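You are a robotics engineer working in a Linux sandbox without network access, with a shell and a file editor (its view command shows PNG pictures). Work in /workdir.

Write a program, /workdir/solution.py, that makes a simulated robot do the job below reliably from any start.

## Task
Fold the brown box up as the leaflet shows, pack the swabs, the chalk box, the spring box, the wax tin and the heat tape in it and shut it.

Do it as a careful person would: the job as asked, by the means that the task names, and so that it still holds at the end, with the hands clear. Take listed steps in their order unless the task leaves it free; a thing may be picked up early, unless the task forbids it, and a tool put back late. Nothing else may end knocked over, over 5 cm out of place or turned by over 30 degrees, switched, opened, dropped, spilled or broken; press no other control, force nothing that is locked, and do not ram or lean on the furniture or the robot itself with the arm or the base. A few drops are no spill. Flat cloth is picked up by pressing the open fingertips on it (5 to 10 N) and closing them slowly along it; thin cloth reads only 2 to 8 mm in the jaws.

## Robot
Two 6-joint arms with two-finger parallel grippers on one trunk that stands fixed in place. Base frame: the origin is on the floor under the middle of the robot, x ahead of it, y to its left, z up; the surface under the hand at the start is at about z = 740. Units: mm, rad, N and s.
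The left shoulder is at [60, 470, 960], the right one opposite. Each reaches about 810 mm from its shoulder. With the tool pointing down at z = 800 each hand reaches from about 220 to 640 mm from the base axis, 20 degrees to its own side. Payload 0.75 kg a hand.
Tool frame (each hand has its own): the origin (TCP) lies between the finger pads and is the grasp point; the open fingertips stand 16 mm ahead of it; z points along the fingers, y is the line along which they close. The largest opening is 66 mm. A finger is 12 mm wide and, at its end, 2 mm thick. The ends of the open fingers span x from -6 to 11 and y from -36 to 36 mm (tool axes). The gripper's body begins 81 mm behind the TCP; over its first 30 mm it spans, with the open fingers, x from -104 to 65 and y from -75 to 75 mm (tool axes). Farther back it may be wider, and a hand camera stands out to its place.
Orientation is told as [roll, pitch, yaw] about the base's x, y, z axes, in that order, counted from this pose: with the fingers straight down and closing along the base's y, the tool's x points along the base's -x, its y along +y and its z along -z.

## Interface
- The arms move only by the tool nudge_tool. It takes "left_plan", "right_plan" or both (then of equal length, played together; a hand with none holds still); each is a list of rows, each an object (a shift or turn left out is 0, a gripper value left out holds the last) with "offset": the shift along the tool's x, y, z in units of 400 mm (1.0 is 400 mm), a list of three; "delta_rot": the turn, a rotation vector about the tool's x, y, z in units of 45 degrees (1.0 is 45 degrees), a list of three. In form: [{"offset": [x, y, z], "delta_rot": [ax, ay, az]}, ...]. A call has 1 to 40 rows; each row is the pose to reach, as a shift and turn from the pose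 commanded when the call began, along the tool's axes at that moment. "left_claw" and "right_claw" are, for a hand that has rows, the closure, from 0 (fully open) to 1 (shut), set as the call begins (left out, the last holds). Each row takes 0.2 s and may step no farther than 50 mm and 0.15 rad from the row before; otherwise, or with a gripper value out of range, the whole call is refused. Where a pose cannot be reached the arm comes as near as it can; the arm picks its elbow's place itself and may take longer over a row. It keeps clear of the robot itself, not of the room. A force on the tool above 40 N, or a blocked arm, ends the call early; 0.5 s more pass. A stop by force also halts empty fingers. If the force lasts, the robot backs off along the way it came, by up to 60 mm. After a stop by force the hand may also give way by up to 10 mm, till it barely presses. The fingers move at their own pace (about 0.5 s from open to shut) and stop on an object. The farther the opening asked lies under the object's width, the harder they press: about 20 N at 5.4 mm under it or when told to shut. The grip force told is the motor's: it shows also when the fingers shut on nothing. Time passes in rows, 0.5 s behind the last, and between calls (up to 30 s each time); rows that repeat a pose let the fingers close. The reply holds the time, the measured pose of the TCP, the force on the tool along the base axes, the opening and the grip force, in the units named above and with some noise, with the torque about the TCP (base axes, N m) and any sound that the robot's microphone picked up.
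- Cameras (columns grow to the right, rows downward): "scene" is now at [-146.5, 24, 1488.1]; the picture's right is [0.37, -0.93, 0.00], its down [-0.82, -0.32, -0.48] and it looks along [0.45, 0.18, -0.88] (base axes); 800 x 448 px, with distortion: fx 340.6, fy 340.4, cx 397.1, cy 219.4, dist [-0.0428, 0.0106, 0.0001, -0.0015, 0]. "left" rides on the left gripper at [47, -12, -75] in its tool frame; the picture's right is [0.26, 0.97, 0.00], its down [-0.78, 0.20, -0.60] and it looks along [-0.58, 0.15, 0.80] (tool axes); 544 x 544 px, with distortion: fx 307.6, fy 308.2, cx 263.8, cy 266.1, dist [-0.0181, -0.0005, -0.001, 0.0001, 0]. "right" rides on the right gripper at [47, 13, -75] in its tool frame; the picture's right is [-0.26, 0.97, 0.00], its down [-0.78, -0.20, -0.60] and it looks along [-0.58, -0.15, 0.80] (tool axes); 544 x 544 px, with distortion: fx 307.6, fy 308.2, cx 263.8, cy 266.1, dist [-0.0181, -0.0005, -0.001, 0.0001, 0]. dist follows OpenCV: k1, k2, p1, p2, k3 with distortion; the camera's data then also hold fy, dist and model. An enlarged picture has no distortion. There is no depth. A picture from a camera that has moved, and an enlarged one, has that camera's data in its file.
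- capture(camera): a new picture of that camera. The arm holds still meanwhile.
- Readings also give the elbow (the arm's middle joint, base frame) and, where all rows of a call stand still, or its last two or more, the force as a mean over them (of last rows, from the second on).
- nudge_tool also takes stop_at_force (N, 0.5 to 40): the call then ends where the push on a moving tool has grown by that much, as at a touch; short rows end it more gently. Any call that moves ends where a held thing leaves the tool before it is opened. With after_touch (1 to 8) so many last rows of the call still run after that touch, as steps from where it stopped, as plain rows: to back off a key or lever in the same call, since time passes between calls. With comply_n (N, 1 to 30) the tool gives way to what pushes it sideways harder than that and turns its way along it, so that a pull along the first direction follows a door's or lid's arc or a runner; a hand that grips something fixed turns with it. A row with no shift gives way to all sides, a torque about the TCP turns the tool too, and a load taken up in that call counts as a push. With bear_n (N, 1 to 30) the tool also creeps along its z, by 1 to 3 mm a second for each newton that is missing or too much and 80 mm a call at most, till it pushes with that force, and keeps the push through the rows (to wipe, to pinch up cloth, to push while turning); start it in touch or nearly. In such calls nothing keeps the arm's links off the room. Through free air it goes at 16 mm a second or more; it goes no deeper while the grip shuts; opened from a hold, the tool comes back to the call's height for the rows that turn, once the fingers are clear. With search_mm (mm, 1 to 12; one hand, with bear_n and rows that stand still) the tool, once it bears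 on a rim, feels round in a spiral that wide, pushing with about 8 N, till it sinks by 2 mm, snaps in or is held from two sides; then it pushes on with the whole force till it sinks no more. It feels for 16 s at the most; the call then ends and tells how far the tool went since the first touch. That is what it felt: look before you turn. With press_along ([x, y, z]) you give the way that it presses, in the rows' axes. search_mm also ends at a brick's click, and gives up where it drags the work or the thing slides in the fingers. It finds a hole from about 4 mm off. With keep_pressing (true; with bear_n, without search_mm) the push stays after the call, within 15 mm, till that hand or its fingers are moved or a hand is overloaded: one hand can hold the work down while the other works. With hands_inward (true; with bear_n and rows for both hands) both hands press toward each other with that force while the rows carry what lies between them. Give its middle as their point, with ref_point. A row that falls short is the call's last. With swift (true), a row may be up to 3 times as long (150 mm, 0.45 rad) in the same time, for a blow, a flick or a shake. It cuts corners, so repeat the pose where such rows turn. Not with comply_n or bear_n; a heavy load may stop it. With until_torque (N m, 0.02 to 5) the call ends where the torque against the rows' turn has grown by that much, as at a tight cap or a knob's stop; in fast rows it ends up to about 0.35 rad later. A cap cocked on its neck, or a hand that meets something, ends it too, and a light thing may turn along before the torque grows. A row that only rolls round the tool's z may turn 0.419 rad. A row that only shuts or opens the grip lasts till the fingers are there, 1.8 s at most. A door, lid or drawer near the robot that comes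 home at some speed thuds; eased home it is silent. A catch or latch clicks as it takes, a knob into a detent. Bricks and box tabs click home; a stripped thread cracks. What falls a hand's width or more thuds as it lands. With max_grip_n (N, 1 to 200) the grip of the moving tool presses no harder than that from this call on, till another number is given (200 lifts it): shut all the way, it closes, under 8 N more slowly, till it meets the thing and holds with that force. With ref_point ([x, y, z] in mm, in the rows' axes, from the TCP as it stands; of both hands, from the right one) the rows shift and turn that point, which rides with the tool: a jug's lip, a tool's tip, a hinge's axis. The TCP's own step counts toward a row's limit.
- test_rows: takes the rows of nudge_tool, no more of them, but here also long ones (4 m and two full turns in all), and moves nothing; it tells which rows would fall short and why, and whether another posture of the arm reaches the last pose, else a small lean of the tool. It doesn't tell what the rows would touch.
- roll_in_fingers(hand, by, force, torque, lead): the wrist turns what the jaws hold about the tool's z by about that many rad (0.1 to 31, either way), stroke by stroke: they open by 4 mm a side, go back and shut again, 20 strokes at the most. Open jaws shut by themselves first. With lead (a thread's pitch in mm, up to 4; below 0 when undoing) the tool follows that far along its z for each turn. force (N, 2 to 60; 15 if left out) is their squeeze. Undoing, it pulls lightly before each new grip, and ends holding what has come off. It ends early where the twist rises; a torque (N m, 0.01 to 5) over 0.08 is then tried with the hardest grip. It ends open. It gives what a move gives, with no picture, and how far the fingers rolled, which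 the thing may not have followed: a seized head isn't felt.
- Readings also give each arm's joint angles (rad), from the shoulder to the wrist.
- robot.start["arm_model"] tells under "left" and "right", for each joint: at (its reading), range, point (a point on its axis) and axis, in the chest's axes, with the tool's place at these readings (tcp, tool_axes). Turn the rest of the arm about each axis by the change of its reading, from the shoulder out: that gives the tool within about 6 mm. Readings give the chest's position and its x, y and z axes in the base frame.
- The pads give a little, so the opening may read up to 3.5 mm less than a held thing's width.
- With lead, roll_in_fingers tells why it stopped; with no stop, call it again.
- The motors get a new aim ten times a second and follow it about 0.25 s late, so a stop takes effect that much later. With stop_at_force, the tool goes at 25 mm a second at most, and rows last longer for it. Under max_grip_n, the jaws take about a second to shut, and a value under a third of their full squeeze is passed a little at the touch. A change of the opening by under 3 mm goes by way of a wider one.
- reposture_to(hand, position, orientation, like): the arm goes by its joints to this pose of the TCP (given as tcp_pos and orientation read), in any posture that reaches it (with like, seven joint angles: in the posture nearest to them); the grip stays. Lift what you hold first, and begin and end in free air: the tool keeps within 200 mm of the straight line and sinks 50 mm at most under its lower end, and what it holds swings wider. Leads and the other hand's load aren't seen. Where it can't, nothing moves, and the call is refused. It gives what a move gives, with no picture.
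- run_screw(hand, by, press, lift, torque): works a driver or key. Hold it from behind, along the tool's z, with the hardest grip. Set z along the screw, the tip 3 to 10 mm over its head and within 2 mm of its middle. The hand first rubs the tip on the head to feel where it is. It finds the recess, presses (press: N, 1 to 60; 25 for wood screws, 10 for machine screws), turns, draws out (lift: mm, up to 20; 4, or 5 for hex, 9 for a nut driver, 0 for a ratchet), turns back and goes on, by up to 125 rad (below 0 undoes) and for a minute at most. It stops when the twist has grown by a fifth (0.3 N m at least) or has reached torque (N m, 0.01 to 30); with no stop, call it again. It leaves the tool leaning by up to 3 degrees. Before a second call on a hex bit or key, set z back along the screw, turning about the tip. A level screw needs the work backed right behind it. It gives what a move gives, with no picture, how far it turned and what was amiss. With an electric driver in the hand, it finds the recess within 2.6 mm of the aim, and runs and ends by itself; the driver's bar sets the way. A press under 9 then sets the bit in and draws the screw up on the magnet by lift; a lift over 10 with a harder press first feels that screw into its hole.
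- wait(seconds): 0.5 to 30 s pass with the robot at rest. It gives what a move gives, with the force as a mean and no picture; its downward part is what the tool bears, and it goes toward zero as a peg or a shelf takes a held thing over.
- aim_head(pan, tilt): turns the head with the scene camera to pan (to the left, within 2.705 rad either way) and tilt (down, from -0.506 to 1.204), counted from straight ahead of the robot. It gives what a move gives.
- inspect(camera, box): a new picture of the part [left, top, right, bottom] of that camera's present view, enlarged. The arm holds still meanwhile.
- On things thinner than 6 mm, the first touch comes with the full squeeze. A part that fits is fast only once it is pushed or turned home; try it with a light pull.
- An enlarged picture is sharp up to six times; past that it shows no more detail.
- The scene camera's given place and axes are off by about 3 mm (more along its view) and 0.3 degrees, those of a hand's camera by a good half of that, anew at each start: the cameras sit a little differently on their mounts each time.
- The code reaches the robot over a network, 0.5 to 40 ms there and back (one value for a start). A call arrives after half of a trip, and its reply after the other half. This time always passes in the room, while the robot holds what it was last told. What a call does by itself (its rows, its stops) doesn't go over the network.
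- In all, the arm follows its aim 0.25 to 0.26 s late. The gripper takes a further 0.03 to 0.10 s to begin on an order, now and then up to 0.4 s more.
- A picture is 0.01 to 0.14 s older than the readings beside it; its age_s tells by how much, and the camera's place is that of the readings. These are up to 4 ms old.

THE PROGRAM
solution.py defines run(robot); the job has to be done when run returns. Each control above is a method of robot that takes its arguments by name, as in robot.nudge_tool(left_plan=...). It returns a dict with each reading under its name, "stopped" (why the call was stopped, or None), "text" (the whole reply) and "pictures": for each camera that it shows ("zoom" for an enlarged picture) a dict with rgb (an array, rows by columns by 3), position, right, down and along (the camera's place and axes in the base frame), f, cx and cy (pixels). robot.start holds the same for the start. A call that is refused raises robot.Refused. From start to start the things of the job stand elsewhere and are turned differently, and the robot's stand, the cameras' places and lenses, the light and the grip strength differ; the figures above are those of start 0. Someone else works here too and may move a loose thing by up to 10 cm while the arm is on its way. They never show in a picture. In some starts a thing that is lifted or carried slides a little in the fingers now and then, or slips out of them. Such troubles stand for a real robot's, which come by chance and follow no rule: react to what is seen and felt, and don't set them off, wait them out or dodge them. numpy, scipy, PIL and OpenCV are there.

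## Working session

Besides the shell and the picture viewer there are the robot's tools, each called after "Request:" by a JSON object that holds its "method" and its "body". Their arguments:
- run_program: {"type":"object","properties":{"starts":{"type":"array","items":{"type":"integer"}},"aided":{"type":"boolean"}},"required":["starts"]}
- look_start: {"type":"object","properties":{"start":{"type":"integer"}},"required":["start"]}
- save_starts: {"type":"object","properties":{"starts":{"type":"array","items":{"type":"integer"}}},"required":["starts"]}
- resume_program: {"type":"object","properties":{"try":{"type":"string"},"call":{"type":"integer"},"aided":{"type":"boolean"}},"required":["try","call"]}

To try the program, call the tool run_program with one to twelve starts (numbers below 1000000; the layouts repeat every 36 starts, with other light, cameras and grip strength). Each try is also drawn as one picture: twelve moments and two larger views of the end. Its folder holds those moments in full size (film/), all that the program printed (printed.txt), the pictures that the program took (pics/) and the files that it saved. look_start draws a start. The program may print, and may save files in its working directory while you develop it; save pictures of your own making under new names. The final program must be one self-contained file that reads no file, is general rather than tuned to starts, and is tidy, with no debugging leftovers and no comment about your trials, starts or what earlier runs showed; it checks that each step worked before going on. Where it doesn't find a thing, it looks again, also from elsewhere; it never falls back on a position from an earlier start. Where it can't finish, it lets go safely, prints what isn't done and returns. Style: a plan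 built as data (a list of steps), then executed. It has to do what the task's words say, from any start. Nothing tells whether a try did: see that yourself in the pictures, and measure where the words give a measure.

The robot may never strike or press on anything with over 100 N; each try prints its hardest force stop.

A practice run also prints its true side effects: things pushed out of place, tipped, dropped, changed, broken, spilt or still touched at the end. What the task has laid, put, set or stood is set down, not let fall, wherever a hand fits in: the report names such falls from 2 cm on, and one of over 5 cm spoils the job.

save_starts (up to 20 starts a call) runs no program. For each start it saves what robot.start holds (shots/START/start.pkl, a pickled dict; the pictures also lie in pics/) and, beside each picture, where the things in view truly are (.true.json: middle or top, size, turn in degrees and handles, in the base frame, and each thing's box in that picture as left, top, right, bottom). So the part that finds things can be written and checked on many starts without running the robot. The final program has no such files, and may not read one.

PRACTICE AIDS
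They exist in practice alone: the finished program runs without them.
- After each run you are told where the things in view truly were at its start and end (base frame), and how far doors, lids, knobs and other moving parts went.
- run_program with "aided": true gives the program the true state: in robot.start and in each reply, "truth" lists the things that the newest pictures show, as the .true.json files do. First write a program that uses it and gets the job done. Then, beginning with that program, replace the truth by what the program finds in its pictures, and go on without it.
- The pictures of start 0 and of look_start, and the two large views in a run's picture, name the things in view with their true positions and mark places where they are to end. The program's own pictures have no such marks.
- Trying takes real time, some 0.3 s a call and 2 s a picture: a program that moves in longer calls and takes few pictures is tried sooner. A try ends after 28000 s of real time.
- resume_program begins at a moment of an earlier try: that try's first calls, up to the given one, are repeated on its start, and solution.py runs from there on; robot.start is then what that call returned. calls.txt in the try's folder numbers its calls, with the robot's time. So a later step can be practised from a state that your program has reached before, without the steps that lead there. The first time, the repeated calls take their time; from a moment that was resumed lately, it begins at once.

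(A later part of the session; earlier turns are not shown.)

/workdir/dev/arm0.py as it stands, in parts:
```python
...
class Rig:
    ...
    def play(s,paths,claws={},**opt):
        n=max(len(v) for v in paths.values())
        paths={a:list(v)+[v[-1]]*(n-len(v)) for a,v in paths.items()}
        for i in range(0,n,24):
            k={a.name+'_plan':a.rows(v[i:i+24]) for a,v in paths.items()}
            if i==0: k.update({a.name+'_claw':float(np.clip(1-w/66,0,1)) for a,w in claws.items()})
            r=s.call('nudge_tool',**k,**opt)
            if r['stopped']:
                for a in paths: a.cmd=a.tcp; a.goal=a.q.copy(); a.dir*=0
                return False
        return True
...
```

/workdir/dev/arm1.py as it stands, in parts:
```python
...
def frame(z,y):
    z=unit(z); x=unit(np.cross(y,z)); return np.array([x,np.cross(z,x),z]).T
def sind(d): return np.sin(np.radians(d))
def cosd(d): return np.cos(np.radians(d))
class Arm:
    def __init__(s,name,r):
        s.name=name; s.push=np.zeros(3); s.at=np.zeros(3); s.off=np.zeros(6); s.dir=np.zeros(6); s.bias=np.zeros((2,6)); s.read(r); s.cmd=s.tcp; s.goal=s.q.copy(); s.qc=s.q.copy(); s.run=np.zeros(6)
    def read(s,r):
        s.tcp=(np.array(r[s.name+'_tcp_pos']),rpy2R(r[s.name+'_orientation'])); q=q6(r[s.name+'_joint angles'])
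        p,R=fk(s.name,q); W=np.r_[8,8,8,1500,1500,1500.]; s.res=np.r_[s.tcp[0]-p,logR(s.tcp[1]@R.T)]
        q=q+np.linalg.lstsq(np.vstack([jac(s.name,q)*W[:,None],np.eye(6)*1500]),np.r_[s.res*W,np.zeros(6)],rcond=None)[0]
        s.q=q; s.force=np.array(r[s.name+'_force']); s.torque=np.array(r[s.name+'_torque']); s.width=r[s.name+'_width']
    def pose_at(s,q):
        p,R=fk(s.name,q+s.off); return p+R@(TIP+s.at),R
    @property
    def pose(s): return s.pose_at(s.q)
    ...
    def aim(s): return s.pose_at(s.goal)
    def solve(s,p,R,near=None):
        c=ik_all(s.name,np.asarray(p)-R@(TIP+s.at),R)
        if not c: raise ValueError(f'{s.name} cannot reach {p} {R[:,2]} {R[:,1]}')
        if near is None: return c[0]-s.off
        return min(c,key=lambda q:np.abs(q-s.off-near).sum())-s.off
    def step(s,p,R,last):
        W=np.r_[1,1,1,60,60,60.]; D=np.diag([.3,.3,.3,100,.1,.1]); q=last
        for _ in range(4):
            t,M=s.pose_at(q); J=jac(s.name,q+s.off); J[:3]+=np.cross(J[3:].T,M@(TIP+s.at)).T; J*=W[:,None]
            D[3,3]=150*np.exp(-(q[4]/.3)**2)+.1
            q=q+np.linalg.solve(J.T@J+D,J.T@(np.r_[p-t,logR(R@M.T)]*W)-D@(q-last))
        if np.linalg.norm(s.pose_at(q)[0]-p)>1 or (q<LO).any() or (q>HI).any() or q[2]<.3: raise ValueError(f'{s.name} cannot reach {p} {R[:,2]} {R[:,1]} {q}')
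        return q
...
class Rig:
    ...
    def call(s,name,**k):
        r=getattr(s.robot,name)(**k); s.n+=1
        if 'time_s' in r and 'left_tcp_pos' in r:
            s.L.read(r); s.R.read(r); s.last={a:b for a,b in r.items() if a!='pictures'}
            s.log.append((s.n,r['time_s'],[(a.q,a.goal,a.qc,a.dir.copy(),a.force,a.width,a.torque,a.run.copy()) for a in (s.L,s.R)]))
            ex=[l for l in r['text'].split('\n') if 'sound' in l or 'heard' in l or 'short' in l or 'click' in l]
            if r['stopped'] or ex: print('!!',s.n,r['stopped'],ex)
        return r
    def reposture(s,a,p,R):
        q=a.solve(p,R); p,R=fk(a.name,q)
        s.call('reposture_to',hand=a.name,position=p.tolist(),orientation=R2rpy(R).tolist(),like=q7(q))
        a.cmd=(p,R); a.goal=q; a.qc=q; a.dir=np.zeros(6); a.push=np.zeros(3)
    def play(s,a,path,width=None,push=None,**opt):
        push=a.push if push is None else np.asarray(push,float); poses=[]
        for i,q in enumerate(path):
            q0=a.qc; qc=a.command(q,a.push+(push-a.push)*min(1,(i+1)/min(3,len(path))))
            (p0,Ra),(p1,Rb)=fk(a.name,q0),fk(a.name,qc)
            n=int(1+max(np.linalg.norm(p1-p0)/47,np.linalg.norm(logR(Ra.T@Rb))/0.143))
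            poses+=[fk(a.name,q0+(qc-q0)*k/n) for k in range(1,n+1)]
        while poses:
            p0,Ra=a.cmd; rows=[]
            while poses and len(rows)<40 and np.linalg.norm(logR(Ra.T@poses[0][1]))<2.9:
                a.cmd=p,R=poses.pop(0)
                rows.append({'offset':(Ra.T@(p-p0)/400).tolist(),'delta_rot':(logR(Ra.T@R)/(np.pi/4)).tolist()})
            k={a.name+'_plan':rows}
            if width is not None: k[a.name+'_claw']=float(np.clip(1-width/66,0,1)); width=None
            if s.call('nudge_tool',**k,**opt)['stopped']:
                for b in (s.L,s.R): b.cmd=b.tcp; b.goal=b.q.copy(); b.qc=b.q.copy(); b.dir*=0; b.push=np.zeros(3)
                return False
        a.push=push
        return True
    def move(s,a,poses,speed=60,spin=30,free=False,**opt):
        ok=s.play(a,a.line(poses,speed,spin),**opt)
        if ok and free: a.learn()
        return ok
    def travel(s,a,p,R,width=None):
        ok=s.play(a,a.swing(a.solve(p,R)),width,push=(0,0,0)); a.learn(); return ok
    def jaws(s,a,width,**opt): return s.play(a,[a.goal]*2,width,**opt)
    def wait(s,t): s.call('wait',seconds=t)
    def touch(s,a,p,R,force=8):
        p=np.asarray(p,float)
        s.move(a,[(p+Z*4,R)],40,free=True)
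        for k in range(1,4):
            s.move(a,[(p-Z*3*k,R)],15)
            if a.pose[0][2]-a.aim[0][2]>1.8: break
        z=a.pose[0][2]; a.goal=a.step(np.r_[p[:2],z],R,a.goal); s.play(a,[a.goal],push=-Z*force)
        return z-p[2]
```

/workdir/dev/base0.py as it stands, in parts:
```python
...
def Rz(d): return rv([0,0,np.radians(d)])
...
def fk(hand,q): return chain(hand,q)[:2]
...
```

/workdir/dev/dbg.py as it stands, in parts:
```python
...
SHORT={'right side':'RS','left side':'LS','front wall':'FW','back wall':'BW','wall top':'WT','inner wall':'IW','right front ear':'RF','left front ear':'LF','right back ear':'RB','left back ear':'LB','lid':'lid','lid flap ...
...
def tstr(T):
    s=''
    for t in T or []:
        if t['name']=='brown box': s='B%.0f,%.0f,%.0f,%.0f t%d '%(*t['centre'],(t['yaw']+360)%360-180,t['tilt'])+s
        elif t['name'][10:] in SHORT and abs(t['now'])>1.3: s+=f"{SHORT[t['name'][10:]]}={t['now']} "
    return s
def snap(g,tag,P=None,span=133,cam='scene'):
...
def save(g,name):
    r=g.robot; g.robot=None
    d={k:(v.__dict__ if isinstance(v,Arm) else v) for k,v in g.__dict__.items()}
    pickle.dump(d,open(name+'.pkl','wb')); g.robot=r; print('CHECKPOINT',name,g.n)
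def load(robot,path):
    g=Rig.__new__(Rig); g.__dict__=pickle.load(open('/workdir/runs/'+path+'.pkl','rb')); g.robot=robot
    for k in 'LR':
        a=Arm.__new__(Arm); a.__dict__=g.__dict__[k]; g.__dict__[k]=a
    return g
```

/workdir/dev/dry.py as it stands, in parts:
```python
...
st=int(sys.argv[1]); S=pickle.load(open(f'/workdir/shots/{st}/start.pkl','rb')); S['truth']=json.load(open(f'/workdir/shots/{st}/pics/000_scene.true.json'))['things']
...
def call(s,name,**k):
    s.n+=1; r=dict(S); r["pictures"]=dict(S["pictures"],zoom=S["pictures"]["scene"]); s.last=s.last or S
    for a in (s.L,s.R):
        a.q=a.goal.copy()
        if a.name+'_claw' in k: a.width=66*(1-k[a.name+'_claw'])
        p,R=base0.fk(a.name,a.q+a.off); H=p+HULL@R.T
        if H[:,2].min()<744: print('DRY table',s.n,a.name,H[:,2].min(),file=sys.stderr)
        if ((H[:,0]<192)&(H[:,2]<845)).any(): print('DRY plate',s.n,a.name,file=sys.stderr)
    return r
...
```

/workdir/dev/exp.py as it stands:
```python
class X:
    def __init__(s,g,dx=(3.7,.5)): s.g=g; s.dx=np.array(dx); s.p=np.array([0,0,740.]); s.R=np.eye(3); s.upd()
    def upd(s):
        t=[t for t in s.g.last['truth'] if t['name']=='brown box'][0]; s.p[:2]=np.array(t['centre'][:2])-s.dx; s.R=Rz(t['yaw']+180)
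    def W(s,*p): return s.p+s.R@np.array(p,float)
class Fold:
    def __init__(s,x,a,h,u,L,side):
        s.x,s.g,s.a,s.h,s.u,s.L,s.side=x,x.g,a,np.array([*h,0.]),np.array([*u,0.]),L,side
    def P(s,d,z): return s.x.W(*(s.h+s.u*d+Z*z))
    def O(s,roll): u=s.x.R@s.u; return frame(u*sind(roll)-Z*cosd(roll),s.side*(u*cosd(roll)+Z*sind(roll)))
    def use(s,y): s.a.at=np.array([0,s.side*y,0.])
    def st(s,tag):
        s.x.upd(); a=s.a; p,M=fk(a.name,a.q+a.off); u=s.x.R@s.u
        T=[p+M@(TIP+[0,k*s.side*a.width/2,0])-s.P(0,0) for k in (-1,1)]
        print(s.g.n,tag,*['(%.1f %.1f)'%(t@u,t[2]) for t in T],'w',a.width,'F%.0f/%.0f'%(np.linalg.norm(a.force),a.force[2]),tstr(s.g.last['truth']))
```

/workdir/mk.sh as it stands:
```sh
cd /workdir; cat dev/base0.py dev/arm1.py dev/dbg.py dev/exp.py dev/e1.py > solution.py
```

Request:
{"method": "run_program", "body": {"starts": [23], "aided": true}}

```text
start 23: the program crashed; ended at 146 s after 71 calls; force stops 2, the hardest at 45 N; side effects: none; picture: runs/039_start23/film.png
truly, at the start (base frame, mm): brown box middle [437.0, -215.0, 741.0], turned -172.0 degrees; swabs middle [480.0, 182.0, 750.0], turned 115.0 degrees; brown box inside top [438.0, -217.0, 743.0], turned -172.0 degrees; chalk box middle [384.0, 276.0, 749.0], turned -116.0 degrees; spring box middle [562.0, 44.0, 750.0], turned -142.0 degrees; wax tin middle [440.0, 73.0, 750.0], turned 112.0 degrees; heat tape middle [288.0, 33.0, 749.0], turned 78.0 degrees; brown box right front ear middle [290.0, -113.0, 741.0], turned to -0.0 degrees (shut 90.0, open 0.0); brown box front wall middle [420.0, -96.0, 741.0], turned to -0.0 degrees (shut 90.0, open 0.0); brown box wall top middle [416.0, -69.0, 741.0], turned to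 -0.0 degrees (shut 90.0, open 0.0); brown box right side middle [308.0, -234.0, 741.0], turned to 0.0 degrees (shut 90.0, open 0.0); brown box inner wall middle [412.0, -42.0, 741.0], turned to 0.0 degrees (shut 90.0, open 0.0); brown box left front ear middle [549.0, -75.0, 741.0], turned to -0.0 degrees (shut 90.0, open 0.0); brown box right back ear middle [326.0, -353.0, 741.0], turned to 0.0 degrees (shut 90.0, open 0.0); brown box back wall middle [455.0, -335.0, 741.0], turned to -0.0 degrees (shut 90.0, open 0.0); brown box left side middle [567.0, -196.0, 741.0], turned to 0.0 degrees (shut 90.0, open 0.0)
truly, at the end (base frame, mm): brown box middle [435.0, -211.0, 741.0], turned -172.0 degrees; swabs middle [480.0, 182.0, 750.0], turned 115.0 degrees; brown box inside top [435.0, -212.0, 743.0], turned -172.0 degrees; chalk box middle [384.0, 276.0, 749.0], turned -116.0 degrees; spring box middle [562.0, 44.0, 750.0], turned -142.0 degrees; wax tin middle [440.0, 73.0, 750.0], turned 112.0 degrees; heat tape middle [288.0, 33.0, 749.0], turned 78.0 degrees; brown box left side middle [562.0, -192.0, 752.0], turned to 25.6 degrees (shut 90.0, open 0.0); brown box left back ear middle [579.0, -311.0, 752.0], turned to 0.1 degrees (shut 90.0, open 0.0); brown box left front ear middle [544.0, -71.0, 752.0], turned to 0.2 degrees (shut 90.0, open 0.0); brown box back wall middle [453.0, -330.0, 742.0], turned to 0.1 degrees (shut 90.0, open 0.0); brown box front wall middle [417.0, -91.0, 742.0], turned to 0.8 degrees (shut 90.0, open 0.0); brown box wall top middle [413.0, -64.0, 742.0], turned to -0.0 degrees (shut 90.0, open 0.0); brown box inner wall middle [410.0, -37.0, 743.0], turned to -0.0 degrees (shut 90.0, open 0.0); box leaflet middle [793.0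, -173.0, 873.0], turned -89.0 degrees; brown box left lid wing middle [575.0, -432.0, 760.0], turned to 77.3 degrees (shut 90.0, open 0.0)
truly, parts that move: brown box right front ear turns from 90 (shut) to 0 (open) degrees: -0 at the start, -0 to -0 on the way, 0 at the end; brown box front wall turns from 90 (shut) to 0 (open) degrees: -0 at the start, -0 to 0.9 on the way, 0.8 at the end; brown box wall top turns from 90 (shut) to 0 (open) degrees: -0 at the start, -0 to -0 on the way, -0 at the end; brown box right side turns from 90 (shut) to 0 (open) degrees: 0 at the start, 0 to 0.4 on the way, 0.4 at the end; brown box inner wall turns from 90 (shut) to 0 (open) degrees: 0 at the start, 0 to 0 on the way, -0 at the end; brown box left front ear turns from 90 (shut) to 0 (open) degrees: -0 at the start, -0 to 0.2 on the way, 0.2 at the end; brown box right back ear turns from 90 (shut) to 0 (open) degrees: 0 at the start, 0 to 0.3 on the way, 0.2 at the end; brown box back wall turns from 90 (shut) to 0 (open) degrees: -0 at the start, -0.6 to 0.5 on the way, 0.1 at the end
 readings are from after the stop); the commanded pose is now the measured one []
51 deep (0.9 25.3) (2.9 25.0) w 2.0 F6/2 B455,-204,742,6 t0 RW=80.6 LW=77.4 
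52 roll (-8.5 25.1) (-6.7 25.7) w 2.0 F9/2 B451,-205,743,6 t0 RW=108.4 LW=77.4 
53 roll (-16.9 18.9) (-15.6 20.4) w 2.0 F12/5 B452,-205,743,6 t1 RW=135.9 LW=77.4 
54 105.3 fork B452,-205,743,6 t1 RW=135.9 LW=77.4 
55 held (-17.3 18.8) (-16.0 20.3) w 2.0 F10/4 B452,-205,743,6 t1 RW=136.1 LW=77.4 
56 rel (-10.3 61.9) (29.5 61.7) w 39.8 F8/-8 B456,-203,742,7 t0 RW=77.1 LW=77.4 
62 land (-14.8 2.6) (50.3 0.6) w 65.1 F36/27 B457,-203,741,7 t0 LW=77.4 
63 close (-15.6 2.9) (48.0 0.6) w 63.6 F27/26 B456,-203,741,7 t0 LW=77.4 
64 roll (-14.8 3.6) (43.9 22.4) w 61.6 F35/29 B455,-203,741,7 t0 LS=27.4 LW=77.4 
66 back (-15.7 2.8) (49.4 1.2) w 65.1 F30/27 B454,-203,741,7 t0 LS=9.0 LW=77.4 
67 close (-14.6 2.8) (48.1 1.2) w 62.8 F33/28 B453,-203,741,7 t0 LS=9.1 LW=77.4 
68 roll (-0.6 5.0) (32.9 36.5) w 46.0 F24/17 B441,-207,741,7 t0 LS=52.7 LW=77.3 
69 held (-1.1 4.8) (32.4 36.3) w 46.0 F23/18 B441,-207,741,7 t0 LS=52.6 LW=77.3 
71 rel (-5.2 12.7) (60.7 12.4) w 65.9 F21/2 B435,-211,741,8 t0 LS=25.6 LW=77.3 
CHECKPOINT pLS 71
Traceback (most recent call last):
  File "solution.py", line 261, in run
    if ang(g,n)>18: fork(f,ang(g,n))
                    ~~~~^^^^^^^^^^^^
  File "solution.py", line 243, in fork
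    f.use(w/2); g.move(a,[(f.P(d+3,12),f.O(-15)),(f.P(d,3),f.O(-15))],width=w+1); f.st('fork')
                ~~~~~~^^^^^^^^^^^^^^^^^^^^^^^^^^^^^^^^^^^^^^^^^^^^^^^^^^^^^^^^^^
  File "solution.py", line 165, in move
    ok=s.play(a,a.line(poses,speed,spin),**opt)
                ~~~~~~^^^^^^^^^^^^^^^^^^
  File "solution.py", line 104, in line
    q=s.step(p0+(p-p0)*k/n,Ra@rv(w*k/n),out[-1]); dq=np.abs(q-out[-1]).max()
  File "solution.py", line 97, in step
    if np.linalg.norm(s.pose_at(q)[0]-p)>1 or (q<LO).any() or (q>HI).any() or q[2]<.3: raise ValueError(f'{s.name} cannot reach {p} {R[:,2]} {R[:,1]} {q}')
                                                                                       ^^^^^^^^^^^^^^^^^^^^^^^^^^^^^^^^^^^^^^^^^^^^^^^^^^^^^^^^^^^^^^^^^^^^
ValueError: right cannot reach [ 584.94 -189.75  755.  ] [-0.16 -0.02 -0.99] [-0.98 -0.13  0.16] [ 0.48  1.29  0.32  0.1   1.66 -1.18]
```

```bash
cd /workdir; head -40 runs/039_start23/printed.txt | cut -c1-120
```

```text
CHECKPOINT a 9
14 land (-24.8 2.1) (41.1 -0.3) w 65.9 F18/18 B436,-215,742,9 t0 
15 close (-23.9 2.3) (37.6 -0.1) w 61.6 F20/20 B435,-216,742,9 t0 
16 roll (-23.9 2.8) (32.3 20.6) w 58.9 F29/23 B435,-216,742,9 t0 LW=31.2 
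18 back (-24.5 2.1) (41.0 -0.0) w 65.5 F23/22 B431,-216,742,9 t0 LW=11.1 
19 close (-24.1 2.0) (36.3 -0.3) w 60.5 F24/24 B432,-216,742,9 t0 LW=11.2 
!! 20 stopped in row 15 (right hand): the force on the tool passed its limit at 40 N (the readings are from after the st
20 roll (-0.1 4.5) (33.4 33.7) w 44.5 F6/5 B424,-210,742,5 t0 LW=34.9 
21 held (0.2 4.6) (33.7 33.7) w 44.5 F6/5 B424,-210,742,5 t0 LW=34.9 
23 rel (-18.0 20.6) (47.5 20.3) w 65.5 F13/2 B423,-211,742,5 t0 LW=34.9 
CHECKPOINT pLW 23
24 fork (-10.2 14.1) (28.9 3.2) w 40.6 F4/4 B423,-211,742,5 t0 LW=34.9 
25 close (10.8 13.7) (20.9 10.9) w 10.5 F14/13 B420,-210,742,4 t0 LW=44.7 
26 rise (1.7 24.6) (3.6 24.2) w 2.0 F19/-5 B427,-212,743,4 t1 LW=77.4 
27 deep (0.8 21.3) (3.1 21.1) w 2.3 F18/18 B427,-212,742,4 t0 LW=80.9 
28 roll (-9.2 22.9) (-7.3 23.6) w 2.0 F13/-6 B429,-213,742,4 t0 LW=107.5 
29 roll (-18.2 15.2) (-16.8 16.6) w 2.0 F8/7 B431,-212,742,4 t0 LW=136.5 
30 55.6 fork B431,-212,742,4 t0 LW=136.5 
31 held (-18.3 15.0) (-17.0 16.5) w 2.0 F9/8 B431,-212,742,4 t0 LW=137.1 
32 rel (-13.2 64.9) (26.6 65.2) w 39.8 F7/-7 B430,-212,742,3 t0 LW=77.6 
38 land (-24.0 3.0) (41.9 0.4) w 65.9 F15/14 B430,-212,742,3 t0 LW=77.6 
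39 close (-22.7 2.9) (37.4 0.6) w 60.1 F22/20 B429,-212,742,3 t0 LW=77.6 
40 roll (-20.9 3.0) (27.8 18.7) w 51.1 F19/18 B428,-212,742,3 t0 RW=8.1 LW=77.6 
42 back (-20.6 2.7) (43.8 1.8) w 64.4 F28/28 B432,-212,742,3 t0 RW=8.1 LW=77.5 
43 close (-20.1 3.0) (38.0 1.6) w 58.1 F20/20 B432,-212,742,3 t0 RW=8.1 LW=77.5 
44 roll (-1.0 3.2) (30.5 33.5) w 43.7 F18/13 B443,-208,742,5 t0 RW=29.4 LW=77.4 
45 held (-1.4 3.2) (30.2 33.4) w 43.7 F17/13 B443,-207,742,5 t0 RW=29.4 LW=77.4 
47 rel (-16.1 22.0) (49.8 21.7) w 65.9 F11/-7 B448,-207,742,5 t0 RW=29.1 LW=77.4 
CHECKPOINT pRW 47
48 fork (-9.5 14.5) (32.7 3.2) w 43.7 F8/5 B448,-207,742,5 t0 RW=29.1 LW=77.4 
49 close (12.8 14.5) (24.4 11.2) w 12.1 F22/18 B455,-205,742,6 t0 RW=37.0 LW=77.4 
50 rise (3.2 29.9) (5.2 29.5) w 2.0 F5/0 B455,-204,745,6 t1 RW=75.7 LW=77.4 
!! 51 stopped in row 4 (right hand): the force on the tool passed its limit at 45 N (the readings are from after the sto
51 deep (0.9 25.3) (2.9 25.0) w 2.0 F6/2 B455,-204,742,6 t0 RW=80.6 LW=77.4 
52 roll (-8.5 25.1) (-6.7 25.7) w 2.0 F9/2 B451,-205,743,6 t0 RW=108.4 LW=77.4 
53 roll (-16.9 18.9) (-15.6 20.4) w 2.0 F12/5 B452,-205,743,6 t1 RW=135.9 LW=77.4 
54 105.3 fork B452,-205,743,6 t1 RW=135.9 LW=77.4 
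55 held (-17.3 18.8) (-16.0 20.3) w 2.0 F10/4 B452,-205,743,6 t1 RW=136.1 LW=77.4 
56 rel (-10.3 61.9) (29.5 61.7) w 39.8 F8/-8 B456,-203,742,7 t0 RW=77.1 LW=77.4 
62 land (-14.8 2.6) (50.3 0.6) w 65.1 F36/27 B457,-203,741,7 t0 LW=77.4 
```

View /workdir/runs/039_start23/snaps0.jpg

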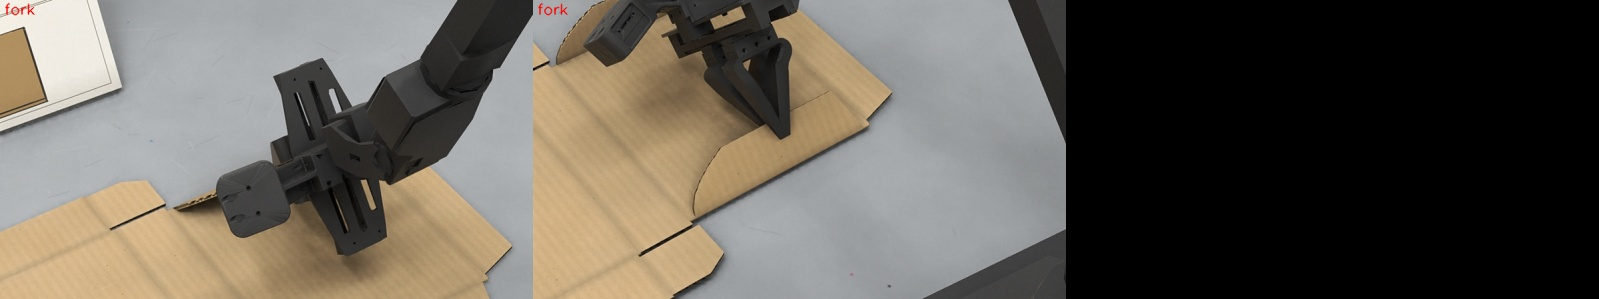

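```bash
cd /workdir; python3 - <<'E'
s=open('dev/arm1.py').read()
s=s.replace("b.dir*=0; b.push=np.zeros(3)\n","b.dir*=0; b.push=np.zeros(3); b.lost=True\n")
s=s.replace("class Arm:\n","class Arm:\n    lost=False\n")
s=s.replace("""        ok=s.play(a,a.swing""","""        if a.lost: s.resync(a)
        ok=s.play(a,a.swing""")
s=s.replace("""    def reposture(s,a,p,R):
        q=a.solve(p,R); p,R=fk(a.name,q)""","""    def resync(s,a):
        q=a.goal; p,R=fk(a.name,q); a.lost=False""")
s=s.replace("""        z=a.pose[0][2]; a.goal=a.step(np.r_[p[:2],z],R,a.goal); s.play(a,[a.goal],push=-Z*force)
        return z-p[2]""","""        t=a.pose[0]; a.goal=a.step(t,R,a.goal); s.play(a,[a.goal],push=-Z*force)
        if a.force[2]<force-3: s.play(a,[a.goal],push=a.push-Z*min(10,force-a.force[2]))
        return t[2]-p[2]""")
open('dev/arm1.py','w').write(s)
E
cat >> dev/exp.py <<'E'
def ang(g,n,d=30): return ([t['now'] for t in g.last['truth'] if SHORT.get(t['name'][10:])==n and g.last['time_s']]+[d])[0]
def drag(g,x,at,to,yaw):
    a=g.R; a.at=np.zeros(3); O=frame(-Z,-x.R[:,0]); M=Rz(yaw); t=np.r_[to,740]+M@np.r_[at,3]
    g.travel(a,x.W(*at,70),O,66); g.touch(a,x.W(*at,3),O,16); t[2]=a.aim[0][2]; O=frame(-Z,-M[:,0])
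    g.move(a,[(t,O)]); g.move(a,[(t+Z*70,O)],push=(0,0,0)); x.upd(); print('drag',tstr(g.last['truth']))
def peel(f,pin=24,grip=13):
    g,a,L=f.g,f.a,f.L; u=f.x.R@f.u
    f.use(0); g.move(a,[(f.P(L+3-33,25),f.O(-2))],width=66,free=True)
    g.touch(a,f.P(L+3-33,1.8),f.O(-2),pin); f.st('land')
    p=a.aim[0]; g.move(a,[(p-u*3,f.O(-2))],width=45,push=a.push-u*4,max_grip_n=grip); f.st('close')
    f.use(-a.width/2-1); p=a.aim[0]
    g.move(a,[(p,f.O(18))],spin=20); f.st('roll'); g.wait(1)
    g.move(a,[(p,f.O(-2.5))],width=66,spin=20); f.st('back')
    g.move(a,[(p-u,f.O(-1.5))],width=40,max_grip_n=9); f.st('close')
    g.move(a,[(p-u*6,f.O(42))],spin=25); f.st('roll'); g.wait(1)
    g.move(a,[(p+Z*8,f.O(40))],push=(0,0,0),width=66,max_grip_n=200); f.use(0); g.move(a,[(f.P(L-25,20),f.O(0))]); f.st('rel')
def fork(f,th):
    g,a,L=f.g,f.a,f.L; u=f.x.R@f.u
    e=L*cosd(th); h=L*sind(th); d=e-h*.27+4; w=d+10
    f.use(w/2); g.move(a,[(f.P(d+3,12),f.O(-15)),(f.P(d,3),f.O(-15))],width=w+1); f.st('fork')
    f.use(0); p=a.aim[0]; g.move(a,[(p,f.O(-15))],width=0); f.st('close')
    r=L-h+3; g.move(a,[(f.P(8,r),f.O(-10))],speed=30); f.st('rise')
    p=f.P(0,2.5); a.at=np.array([0,0,r]); g.move(a,[(p,f.O(50))]); g.wait(2); f.st('held')
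    f.use(0); g.move(a,[(f.P(-r*.6,r*.8+3),f.O(35)),(f.P(0,r+5),f.O(0)),(f.P(0,L+15),f.O(0))],width=45,spin=40); f.st('rel')
def flatten(f,th,to,hold):
    g,a,L=f.g,f.a,f.L; O=f.O(35); off=lambda t,r=L-2.5:f.P(r*cosd(t)+12,r*sind(t)+1.5-4.5)
    f.use(0); g.move(a,[(off(th)+Z*20,O)],width=0,free=True); g.move(a,[(off(th),O)],speed=30); f.st('on')
    g.move(a,[(off(t),O) for t in np.linspace(th,140,6)[1:]],speed=40); f.st('over')
    r=L-12; g.move(a,[(f.P(r*cosd(to),r*sind(to)+4),O)],speed=30,push=-Z*6); f.st('flat'); g.wait(hold); f.st('held')
    g.move(a,[(off(130,L+4),O),(off(100,L+8),O),(off(80,L+25),f.O(0))],push=(0,0,0)); f.st('rel')
E
cat > dev/e1.py <<'E'
def run(robot):
    g=load(robot,'039_start23/pLS'); L,R=g.L,g.R; R.lost=L.lost=True
    x=X(g); p,O=R.aim; g.move(R,[(p+Z*60,O)])
    drag(g,x,(0,-60),(400,-215),0)
    for n,f,to in (('LW',Fold(x,R,(103,-250),(1,0),39,-1),160),('RW',Fold(x,R,(-103,-250),(-1,0),39,1),178)):
        f.use(0); g.travel(R,f.P(10,70),f.O(20)); flatten(f,77,to,3)
    save(g,'a')
    f=Fold(x,R,(106.5,0),(1,0),48,-1); g.travel(R,f.P(20,70),f.O(0),66); fork(f,25); flatten(f,77,155,3)
    save(g,'b')
    drag(g,x,(0,-60),(412,-215),0)
    f=Fold(x,R,(-106.5,0),(-1,0),48,1); g.travel(R,f.P(20,70),f.O(0),66); peel(f); save(g,'c')
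    if ang(g,'RS')>18: fork(f,ang(g,'RS')); flatten(f,77,155,3)
    save(g,'d')
E
sed -i 's/    s.n+=1; r=dict(S);/    s.n+=1; s.last=S; r=dict(S);/' dev/dry.py
sh mk.sh; python3 dev/dry.py 23 412 -215 0
```

```text
dry okDRY plate 136 right
DRY plate 137 right
```

Request:
{"method": "resume_program", "body": {"try": "039_start23", "call": 71, "aided": true}}

```text
start 23: the program crashed; ended at 292 s after 67 calls; force stops 3, the hardest at 45 N; side effects: kit box right side is still touched; picture: runs/040_start23/film.png
truly, at the start (base frame, mm): brown box middle [437.0, -215.0, 741.0], turned -172.0 degrees; swabs middle [480.0, 182.0, 750.0], turned 115.0 degrees; brown box inside top [438.0, -217.0, 743.0], turned -172.0 degrees; chalk box middle [384.0, 276.0, 749.0], turned -116.0 degrees; spring box middle [562.0, 44.0, 750.0], turned -142.0 degrees; wax tin middle [440.0, 73.0, 750.0], turned 112.0 degrees; heat tape middle [288.0, 33.0, 749.0], turned 78.0 degrees; brown box right front ear middle [290.0, -113.0, 741.0], turned to -0.0 degrees (shut 90.0, open 0.0); brown box front wall middle [420.0, -96.0, 741.0], turned to -0.0 degrees (shut 90.0, open 0.0); brown box wall top middle [416.0, -69.0, 741.0], turned to -0.0 degrees (shut 90.0, open 0.0); brown box right side middle [308.0, -234.0, 741.0], turned to 0.0 degrees (shut 90.0, open 0.0); brown box inner wall middle [412.0, -42.0, 741.0], turned to 0.0 degrees (shut 90.0, open 0.0); brown box left front ear middle [549.0, -75.0, 741.0], turned to -0.0 degrees (shut 90.0, open 0.0); brown box right back ear middle [326.0, -353.0, 741.0], turned to 0.0 degrees (shut 90.0, open 0.0); brown box back wall middle [455.0, -335.0, 741.0], turned to -0.0 degrees (shut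 90.0, open 0.0); brown box left side middle [567.0, -196.0, 741.0], turned to 0.0 degrees (shut 90.0, open 0.0)
truly, at the end (base frame, mm): brown box middle [587.0, -228.0, 768.0], turned 168.0 degrees; swabs middle [480.0, 182.0, 750.0], turned 115.0 degrees; chalk box middle [384.0, 276.0, 749.0], turned -116.0 degrees; spring box middle [562.0, 44.0, 750.0], turned -142.0 degrees; wax tin middle [440.0, 73.0, 750.0], turned 112.0 degrees; heat tape middle [288.0, 72.0, 749.0], turned 83.0 degrees; brown box right side middle [464.0, -202.0, 750.0], turned to 35.4 degrees (shut 90.0, open 0.0); brown box right front ear middle [489.0, -82.0, 750.0], turned to -1.0 degrees (shut 90.0, open 0.0); brown box right back ear middle [440.0, -320.0, 750.0], turned to -1.0 degrees (shut 90.0, open 0.0); brown box front wall middle [611.0, -109.0, 769.0], turned to 0.6 degrees (shut 90.0, open 0.0); brown box back wall middle [563.0, -346.0, 768.0], turned to 0.1 degrees (shut 90.0, open 0.0); brown box wall top middle [617.0, -82.0, 769.0], turned to -0.0 degrees (shut 90.0, open 0.0); brown box inner wall middle [622.0, -56.0, 769.0], turned to -0.0 degrees (shut 90.0, open 0.0); brown box right lid wing middle [434.0, -441.0, 759.0], turned to 76.8 degrees (shut 90.0, open 0.0); brown box left side middle [688.0, -248.0, 819.0], turned to 75.9 degrees (shut 90.0, open 0.0); brown box lid middle [540.0, -459.0, 767.0], turned to -0.4 degrees (shut 90.0, open 0.0)
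truly, parts that move: brown box right front ear turns from 90 (shut) to 0 (open) degrees: -0 at the start, -3.4 to 0.3 on the way, -1 at the end; brown box front wall turns from 90 (shut) to 0 (open) degrees: -0 at the start, -0 to 0.9 on the way, 0.6 at the end; brown box wall top turns from 90 (shut) to 0 (open) degrees: -0 at the start, -0.1 to -0 on the way, -0 at the end; brown box right side turns from 90 (shut) to 0 (open) degrees: 0 at the start, 0 to 136.9 on the way, 35.4 at the end; brown box inner wall turns from 90 (shut) to 0 (open) degrees: 0 at the start, 0 to 0 on the way, -0 at the end; brown box left front ear turns from 90 (shut) to 0 (open) degrees: -0 at the start, -6.2 to 0.2 on the way, -0.4 at the end; brown box right back ear turns from 90 (shut) to 0 (open) degrees: 0 at the start, -3.5 to 0.7 on the way, -1 at the end; brown box back wall turns from 90 (shut) to 0 (open) degrees: -0 at the start, -0.9 to 0.5 on the way, 0.1 at the end
W=76.9 
123 close (-13.9 3.9) (45.8 2.0) w 59.7 F23/21 B419,-200,741,-9 t0 RS=8.5 LS=76.0 RW=76.9 
124 roll (-14.5 4.4) (23.8 38.8) w 51.5 F24/20 B419,-200,741,-9 t0 RS=63.5 LS=76.0 RW=76.9 
127 rel (-7.2 20.8) (58.7 20.7) w 65.9 F13/-6 B423,-201,741,-9 t0 RS=31.0 RW=76.9 LS=76.0 
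CHECKPOINT c 127
128 fork (-8.3 14.8) (39.9 2.0) w 49.9 F9/6 B423,-201,741,-9 t0 RS=31.0 LS=76.0 RW=76.9 
129 close (5.1 18.9) (7.7 18.1) w 2.7 F23/21 B429,-201,741,-10 t0 RS=67.0 LS=75.9 RW=76.9 
130 rise (2.5 27.6) (4.5 27.2) w 2.0 F7/-7 B424,-197,746,-10 t2 RS=76.2 LS=75.9 RW=76.9 
132 held (-15.6 17.5) (-14.3 19.0) w 2.0 F12/3 B429,-195,744,-9 t1 RS=136.9 RB=-3.5 RF=-3.4 LS=75.9 
133 rel (-9.0 63.8) (35.9 63.6) w 44.9 F7/-7 B442,-198,741,-10 t0 RS=75.9 LS=75.9 RW=76.8 
135 on (21.6 42.1) (21.6 42.1) w 0.0 F6/6 B442,-198,741,-10 t0 RS=75.7 LS=75.9 RW=76.8 
136 over (47.0 27.2) (47.0 27.2) w 0.0 F15/6 B507,-211,741,-11 t0 RS=41.4 RW=76.8 LS=75.9 
137 flat (52.6 12.8) (52.6 12.8) w 0.0 F19/5 B587,-228,768,-12 t14 RS=35.2 RW=76.8 LS=75.9 
138 held (52.3 12.7) (52.3 12.7) w 0.0 F16/4 B587,-228,768,-12 t14 RS=35.4 RW=76.8 LS=75.9 
Traceback (most recent call last):
  File "solution.py", line 273, in run
    if ang(g,'RS')>18: fork(f,ang(g,'RS')); flatten(f,77,155,3)
                                            ~~~~~~~^^^^^^^^^^^^
  File "solution.py", line 261, in flatten
    g.move(a,[(off(130,L+4),O),(off(100,L+8),O),(off(80,L+25),f.O(0))],push=(0,0,0)); f.st('rel')
    ~~~~~~^^^^^^^^^^^^^^^^^^^^^^^^^^^^^^^^^^^^^^^^^^^^^^^^^^^^^^^^^^^^^^^^^^^^^^^^^^
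  File "solution.py", line 166, in move
    ok=s.play(a,a.line(poses,speed,spin),**opt)
                ~~~~~~^^^^^^^^^^^^^^^^^^
  File "solution.py", line 105, in line
    q=s.step(p0+(p-p0)*k/n,Ra@rv(w*k/n),out[-1]); dq=np.abs(q-out[-1]).max()
  File "solution.py", line 98, in step
    if np.linalg.norm(s.pose_at(q)[0]-p)>1 or (q<LO).any() or (q>HI).any() or q[2]<.3: raise ValueError(f'{s.name} cannot reach {p} {R[:,2]} {R[:,1]} {q}')
                                                                                       ^^^^^^^^^^^^^^^^^^^^^^^^^^^^^^^^^^^^^^^^^^^^^^^^^^^^^^^^^^^^^^^^^^^^
ValueError: right cannot reach [ 484.09 -207.72  772.77] [-0.56  0.1  -0.82] [-0.81  0.14  0.57] [ 0.41  1.22  0.53  0.39  1.86 -0.92]
```

```bash
cd /workdir; head -36 runs/040_start23/printed.txt | cut -c1-120
```

```text
drag B405,-212,741,8 t0 LS=25.5 RW=76.8 
82 on (24.5 35.1) (24.5 35.1) w 0.0 F10/10 B405,-212,742,8 t0 LW=66.1 RW=76.8 LS=25.5 
83 over (44.4 18.1) (44.4 18.1) w 0.0 F6/5 B383,-195,742,-1 t0 LW=31.3 RW=76.8 LS=25.5 
84 flat (51.0 11.5) (51.0 11.5) w 0.0 F10/-5 B354,-174,742,-12 t0 LW=20.7 LS=25.5 RW=76.8 
85 held (50.4 11.4) (50.4 11.4) w 0.0 F8/-3 B354,-174,742,-12 t0 LW=20.8 LS=25.5 RW=76.8 
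86 rel (30.2 54.8) (30.2 54.8) w 0.0 F9/1 B345,-169,741,-12 t0 LW=58.3 RW=80.2 LS=25.5 
!! 87 None ["right hand out of reach, approached as far as the arm can: row 9 (row 9: the arm would meet the robot's bod
!! 88 None ["right hand out of reach, approached as far as the arm can: row 2 (row 2: the arm would meet the robot's bod
89 on (10.4 44.2) (10.4 44.2) w 0.0 F6/4 B345,-169,741,-12 t0 RW=79.7 LW=58.3 
90 over (-27.4 38.7) (-27.4 38.7) w 0.0 F8/4 B345,-169,741,-12 t0 RW=79.7 LW=58.3 
91 flat (-41.8 24.5) (-41.8 24.5) w 0.0 F8/5 B345,-169,741,-12 t0 RW=79.7 LW=58.3 
92 held (-42.6 24.4) (-42.6 24.4) w 0.0 F6/4 B345,-169,741,-12 t0 RW=79.7 LW=58.3 
!! 93 None ["right hand out of reach, approached as far as the arm can: row 9 (row 9: the arm would meet the robot's bod
93 rel (0.7 65.1) (0.7 65.1) w 0.0 F8/-3 B345,-169,741,-12 t0 RW=79.4 LW=58.3 
CHECKPOINT a 93
!! 95 stopped in row 8 (right hand): the force on the tool passed its limit at 40 N (the readings are from after the sto
95 fork (14.0 21.3) (62.3 1.3) w 52.3 F10/4 B345,-169,741,-12 t0 LS=25.5 LW=58.3 
96 close (20.4 31.0) (25.8 29.7) w 5.5 F15/2 B363,-166,741,-11 t0 LS=55.8 LW=58.3 
97 rise (7.5 41.6) (9.5 41.3) w 2.0 F20/-5 B367,-166,744,-10 t1 LS=77.8 LW=58.2 
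99 held (-27.1 24.8) (-25.9 26.4) w 2.0 F5/5 B372,-165,741,-11 t0 LS=138.7 LF=-6.2 LB=-6.3 
100 rel (-1.3 73.9) (43.8 75.0) w 45.2 F7/-7 B356,-165,742,-10 t0 LS=77.0 LW=58.2 
102 on (23.6 43.6) (23.6 43.6) w 0.0 F10/6 B356,-165,741,-10 t0 LS=76.6 LW=58.2 
103 over (-19.0 28.3) (-19.0 28.3) w 0.0 F5/5 B356,-165,741,-10 t0 LS=76.4 
104 flat (-31.9 14.5) (-31.9 14.5) w 0.0 F3/3 B356,-165,741,-10 t0 LS=76.4 
105 held (-32.5 13.8) (-32.5 13.8) w 0.0 F2/2 B356,-165,741,-10 t0 LS=76.4 
106 rel (26.6 70.3) (26.6 70.3) w 0.0 F14/1 B356,-165,741,-10 t0 LS=76.4 LW=58.2 
CHECKPOINT b 106
drag B419,-201,741,-9 t0 LS=76.0 RW=76.9 LW=58.0 
118 land (-13.4 3.9) (52.5 1.2) w 65.9 F24/23 B420,-200,741,-9 t0 LS=76.0 RW=76.9 
119 close (-13.5 3.7) (46.6 1.3) w 60.1 F22/22 B419,-200,741,-9 t0 LS=76.0 RW=76.9 
120 roll (-14.3 3.8) (41.5 21.4) w 58.5 F25/24 B419,-200,741,-9 t0 RS=26.3 LS=76.0 RW=76.9 
122 back (-14.0 3.8) (51.1 1.6) w 65.1 F26/25 B419,-200,741,-9 t0 RS=8.2 LS=76.0 RW=76.9 
123 close (-13.9 3.9) (45.8 2.0) w 59.7 F23/21 B419,-200,741,-9 t0 RS=8.5 LS=76.0 RW=76.9 
124 roll (-14.5 4.4) (23.8 38.8) w 51.5 F24/20 B419,-200,741,-9 t0 RS=63.5 LS=76.0 RW=76.9 
127 rel (-7.2 20.8) (58.7 20.7) w 65.9 F13/-6 B423,-201,741,-9 t0 RS=31.0 RW=76.9 LS=76.0 
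CHECKPOINT c 127
```

```bash
cd /workdir; python3 - <<'E'
s=open('dev/exp.py').read()
s=s[:s.index('def fork(')]
s+='''def fork(f,th,to,hold,goal=None):
    g,a,L,x=f.g,f.a,f.L,f.x
    e=L*cosd(th); h=L*sind(th); d=e-h*.27+4; w=d+10
    f.use(w/2); g.move(a,[(f.P(d+3,12),f.O(-15)),(f.P(d,3),f.O(-15))],width=w+1); f.st('fork')
    f.use(0); p=a.aim[0]; g.move(a,[(p,f.O(-15))],width=0); f.st('close')
    r=L-h+3; g.move(a,[(f.P(8,r),f.O(-10))],speed=30); f.st('rise')
    if goal: x.p[:2]=goal[:2]; x.R=Rz(goal[2])
    p=f.P(0,2.5); a.at=np.array([0,0,r]); g.move(a,[(p,f.O(0)),(p,f.O(48))]); f.st('rolled')
    p=a.aim[0]; O=a.aim[1]; g.move(a,[(p-Z*2,O)],push=-Z*18); f.use(0); p=a.pose[0]; r=(p[2]-741.5)/sind(43); f.st('load r=%.1f'%r)
    ph=np.degrees(np.arcsin(min(.68,r*sind(180-to)/17)))
    f.use(-8.5); p=p-x.R@f.u*15; p[2]=743.5; g.move(a,[(p,f.O(ph))],width=17,push=-Z*22); f.st('flat'); g.wait(hold); f.st('held'); snap(g,'flat',f.P(0,10))
    f.use(0); g.move(a,[(f.P(-20,25),f.O(ph)),(f.P(-10,L-5),f.O(10)),(f.P(-5,L+20),f.O(0))],width=50,spin=40,push=(0,0,0)); f.st('rel')
'''
open('dev/exp.py','w').write(s)
s=open('dev/arm1.py').read()
s=s.replace("            if s.call('nudge_tool',**k,**opt)['stopped']:","            r=s.call('nudge_tool',**k,**opt)\n            if r['stopped'] or 'out of reach' in r['text']:")
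s=s.replace("print('!!',s.n,r['stopped'],ex)","print('!!',s.n,str(r['stopped'])[:90],str(ex)[:400])")
open('dev/arm1.py','w').write(s)
E
grep "out of reach" runs/040_start23/printed.txt | head -1
cat > dev/e1.py <<'E'
def run(robot):
    g=load(robot,'039_start23/pLS'); L,R=g.L,g.R; R.lost=L.lost=True
    x=X(g); p,O=R.aim; g.move(R,[(p+Z*60,O)])
    drag(g,x,(0,-60),(405,-275),8)
    f=Fold(x,R,(106.5,-40),(1,0),48,-1); g.travel(R,f.P(20,70),f.O(0),66); fork(f,25,156,3,(415,-200,0))
    save(g,'a')
    f=Fold(x,R,(-106.5,-40),(-1,0),48,1); g.travel(R,f.P(20,70),f.O(0),66); peel(f); save(g,'b')
    if ang(g,'RS')>18: fork(f,ang(g,'RS'),156,3,(415,-200,0))
    save(g,'c')
    for n,f,to in (('LW',Fold(x,R,(103,-250),(1,0),39,-1),166),('RW',Fold(x,R,(-103,-250),(-1,0),39,1),172)):
        f.use(0); g.travel(R,f.P(10,70),f.O(-10),40); fork(f,77,to,3,(415,-200,0))
    save(g,'d')
E
python3 - <<'E'
s=open('/workdir/dev/exp.py').read()
a=s.index("    f.use(w/2); g.move(a,[(f.P(d+3,12)"); b=s.index("    if goal:")
blk=s[a:b]
s=s[:a]+"    if th>60:\n        r=21; g.move(a,[(f.P(5,r),f.O(-10))]); g.move(a,[a.aim],width=0)\n    else:\n"+''.join('    '+l+'\n' for l in blk.splitlines())+s[b:]
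open('/workdir/dev/exp.py','w').write(s)
E
sh mk.sh; python3 dev/dry.py 23 416 -215 0
```

```text
!! 87 None ["right hand out of reach, approached as far as the arm can: row 9 (row 9: the arm would meet the robot's body; short by 4.0 mm and 0.0 rad)"]
dry ok
```

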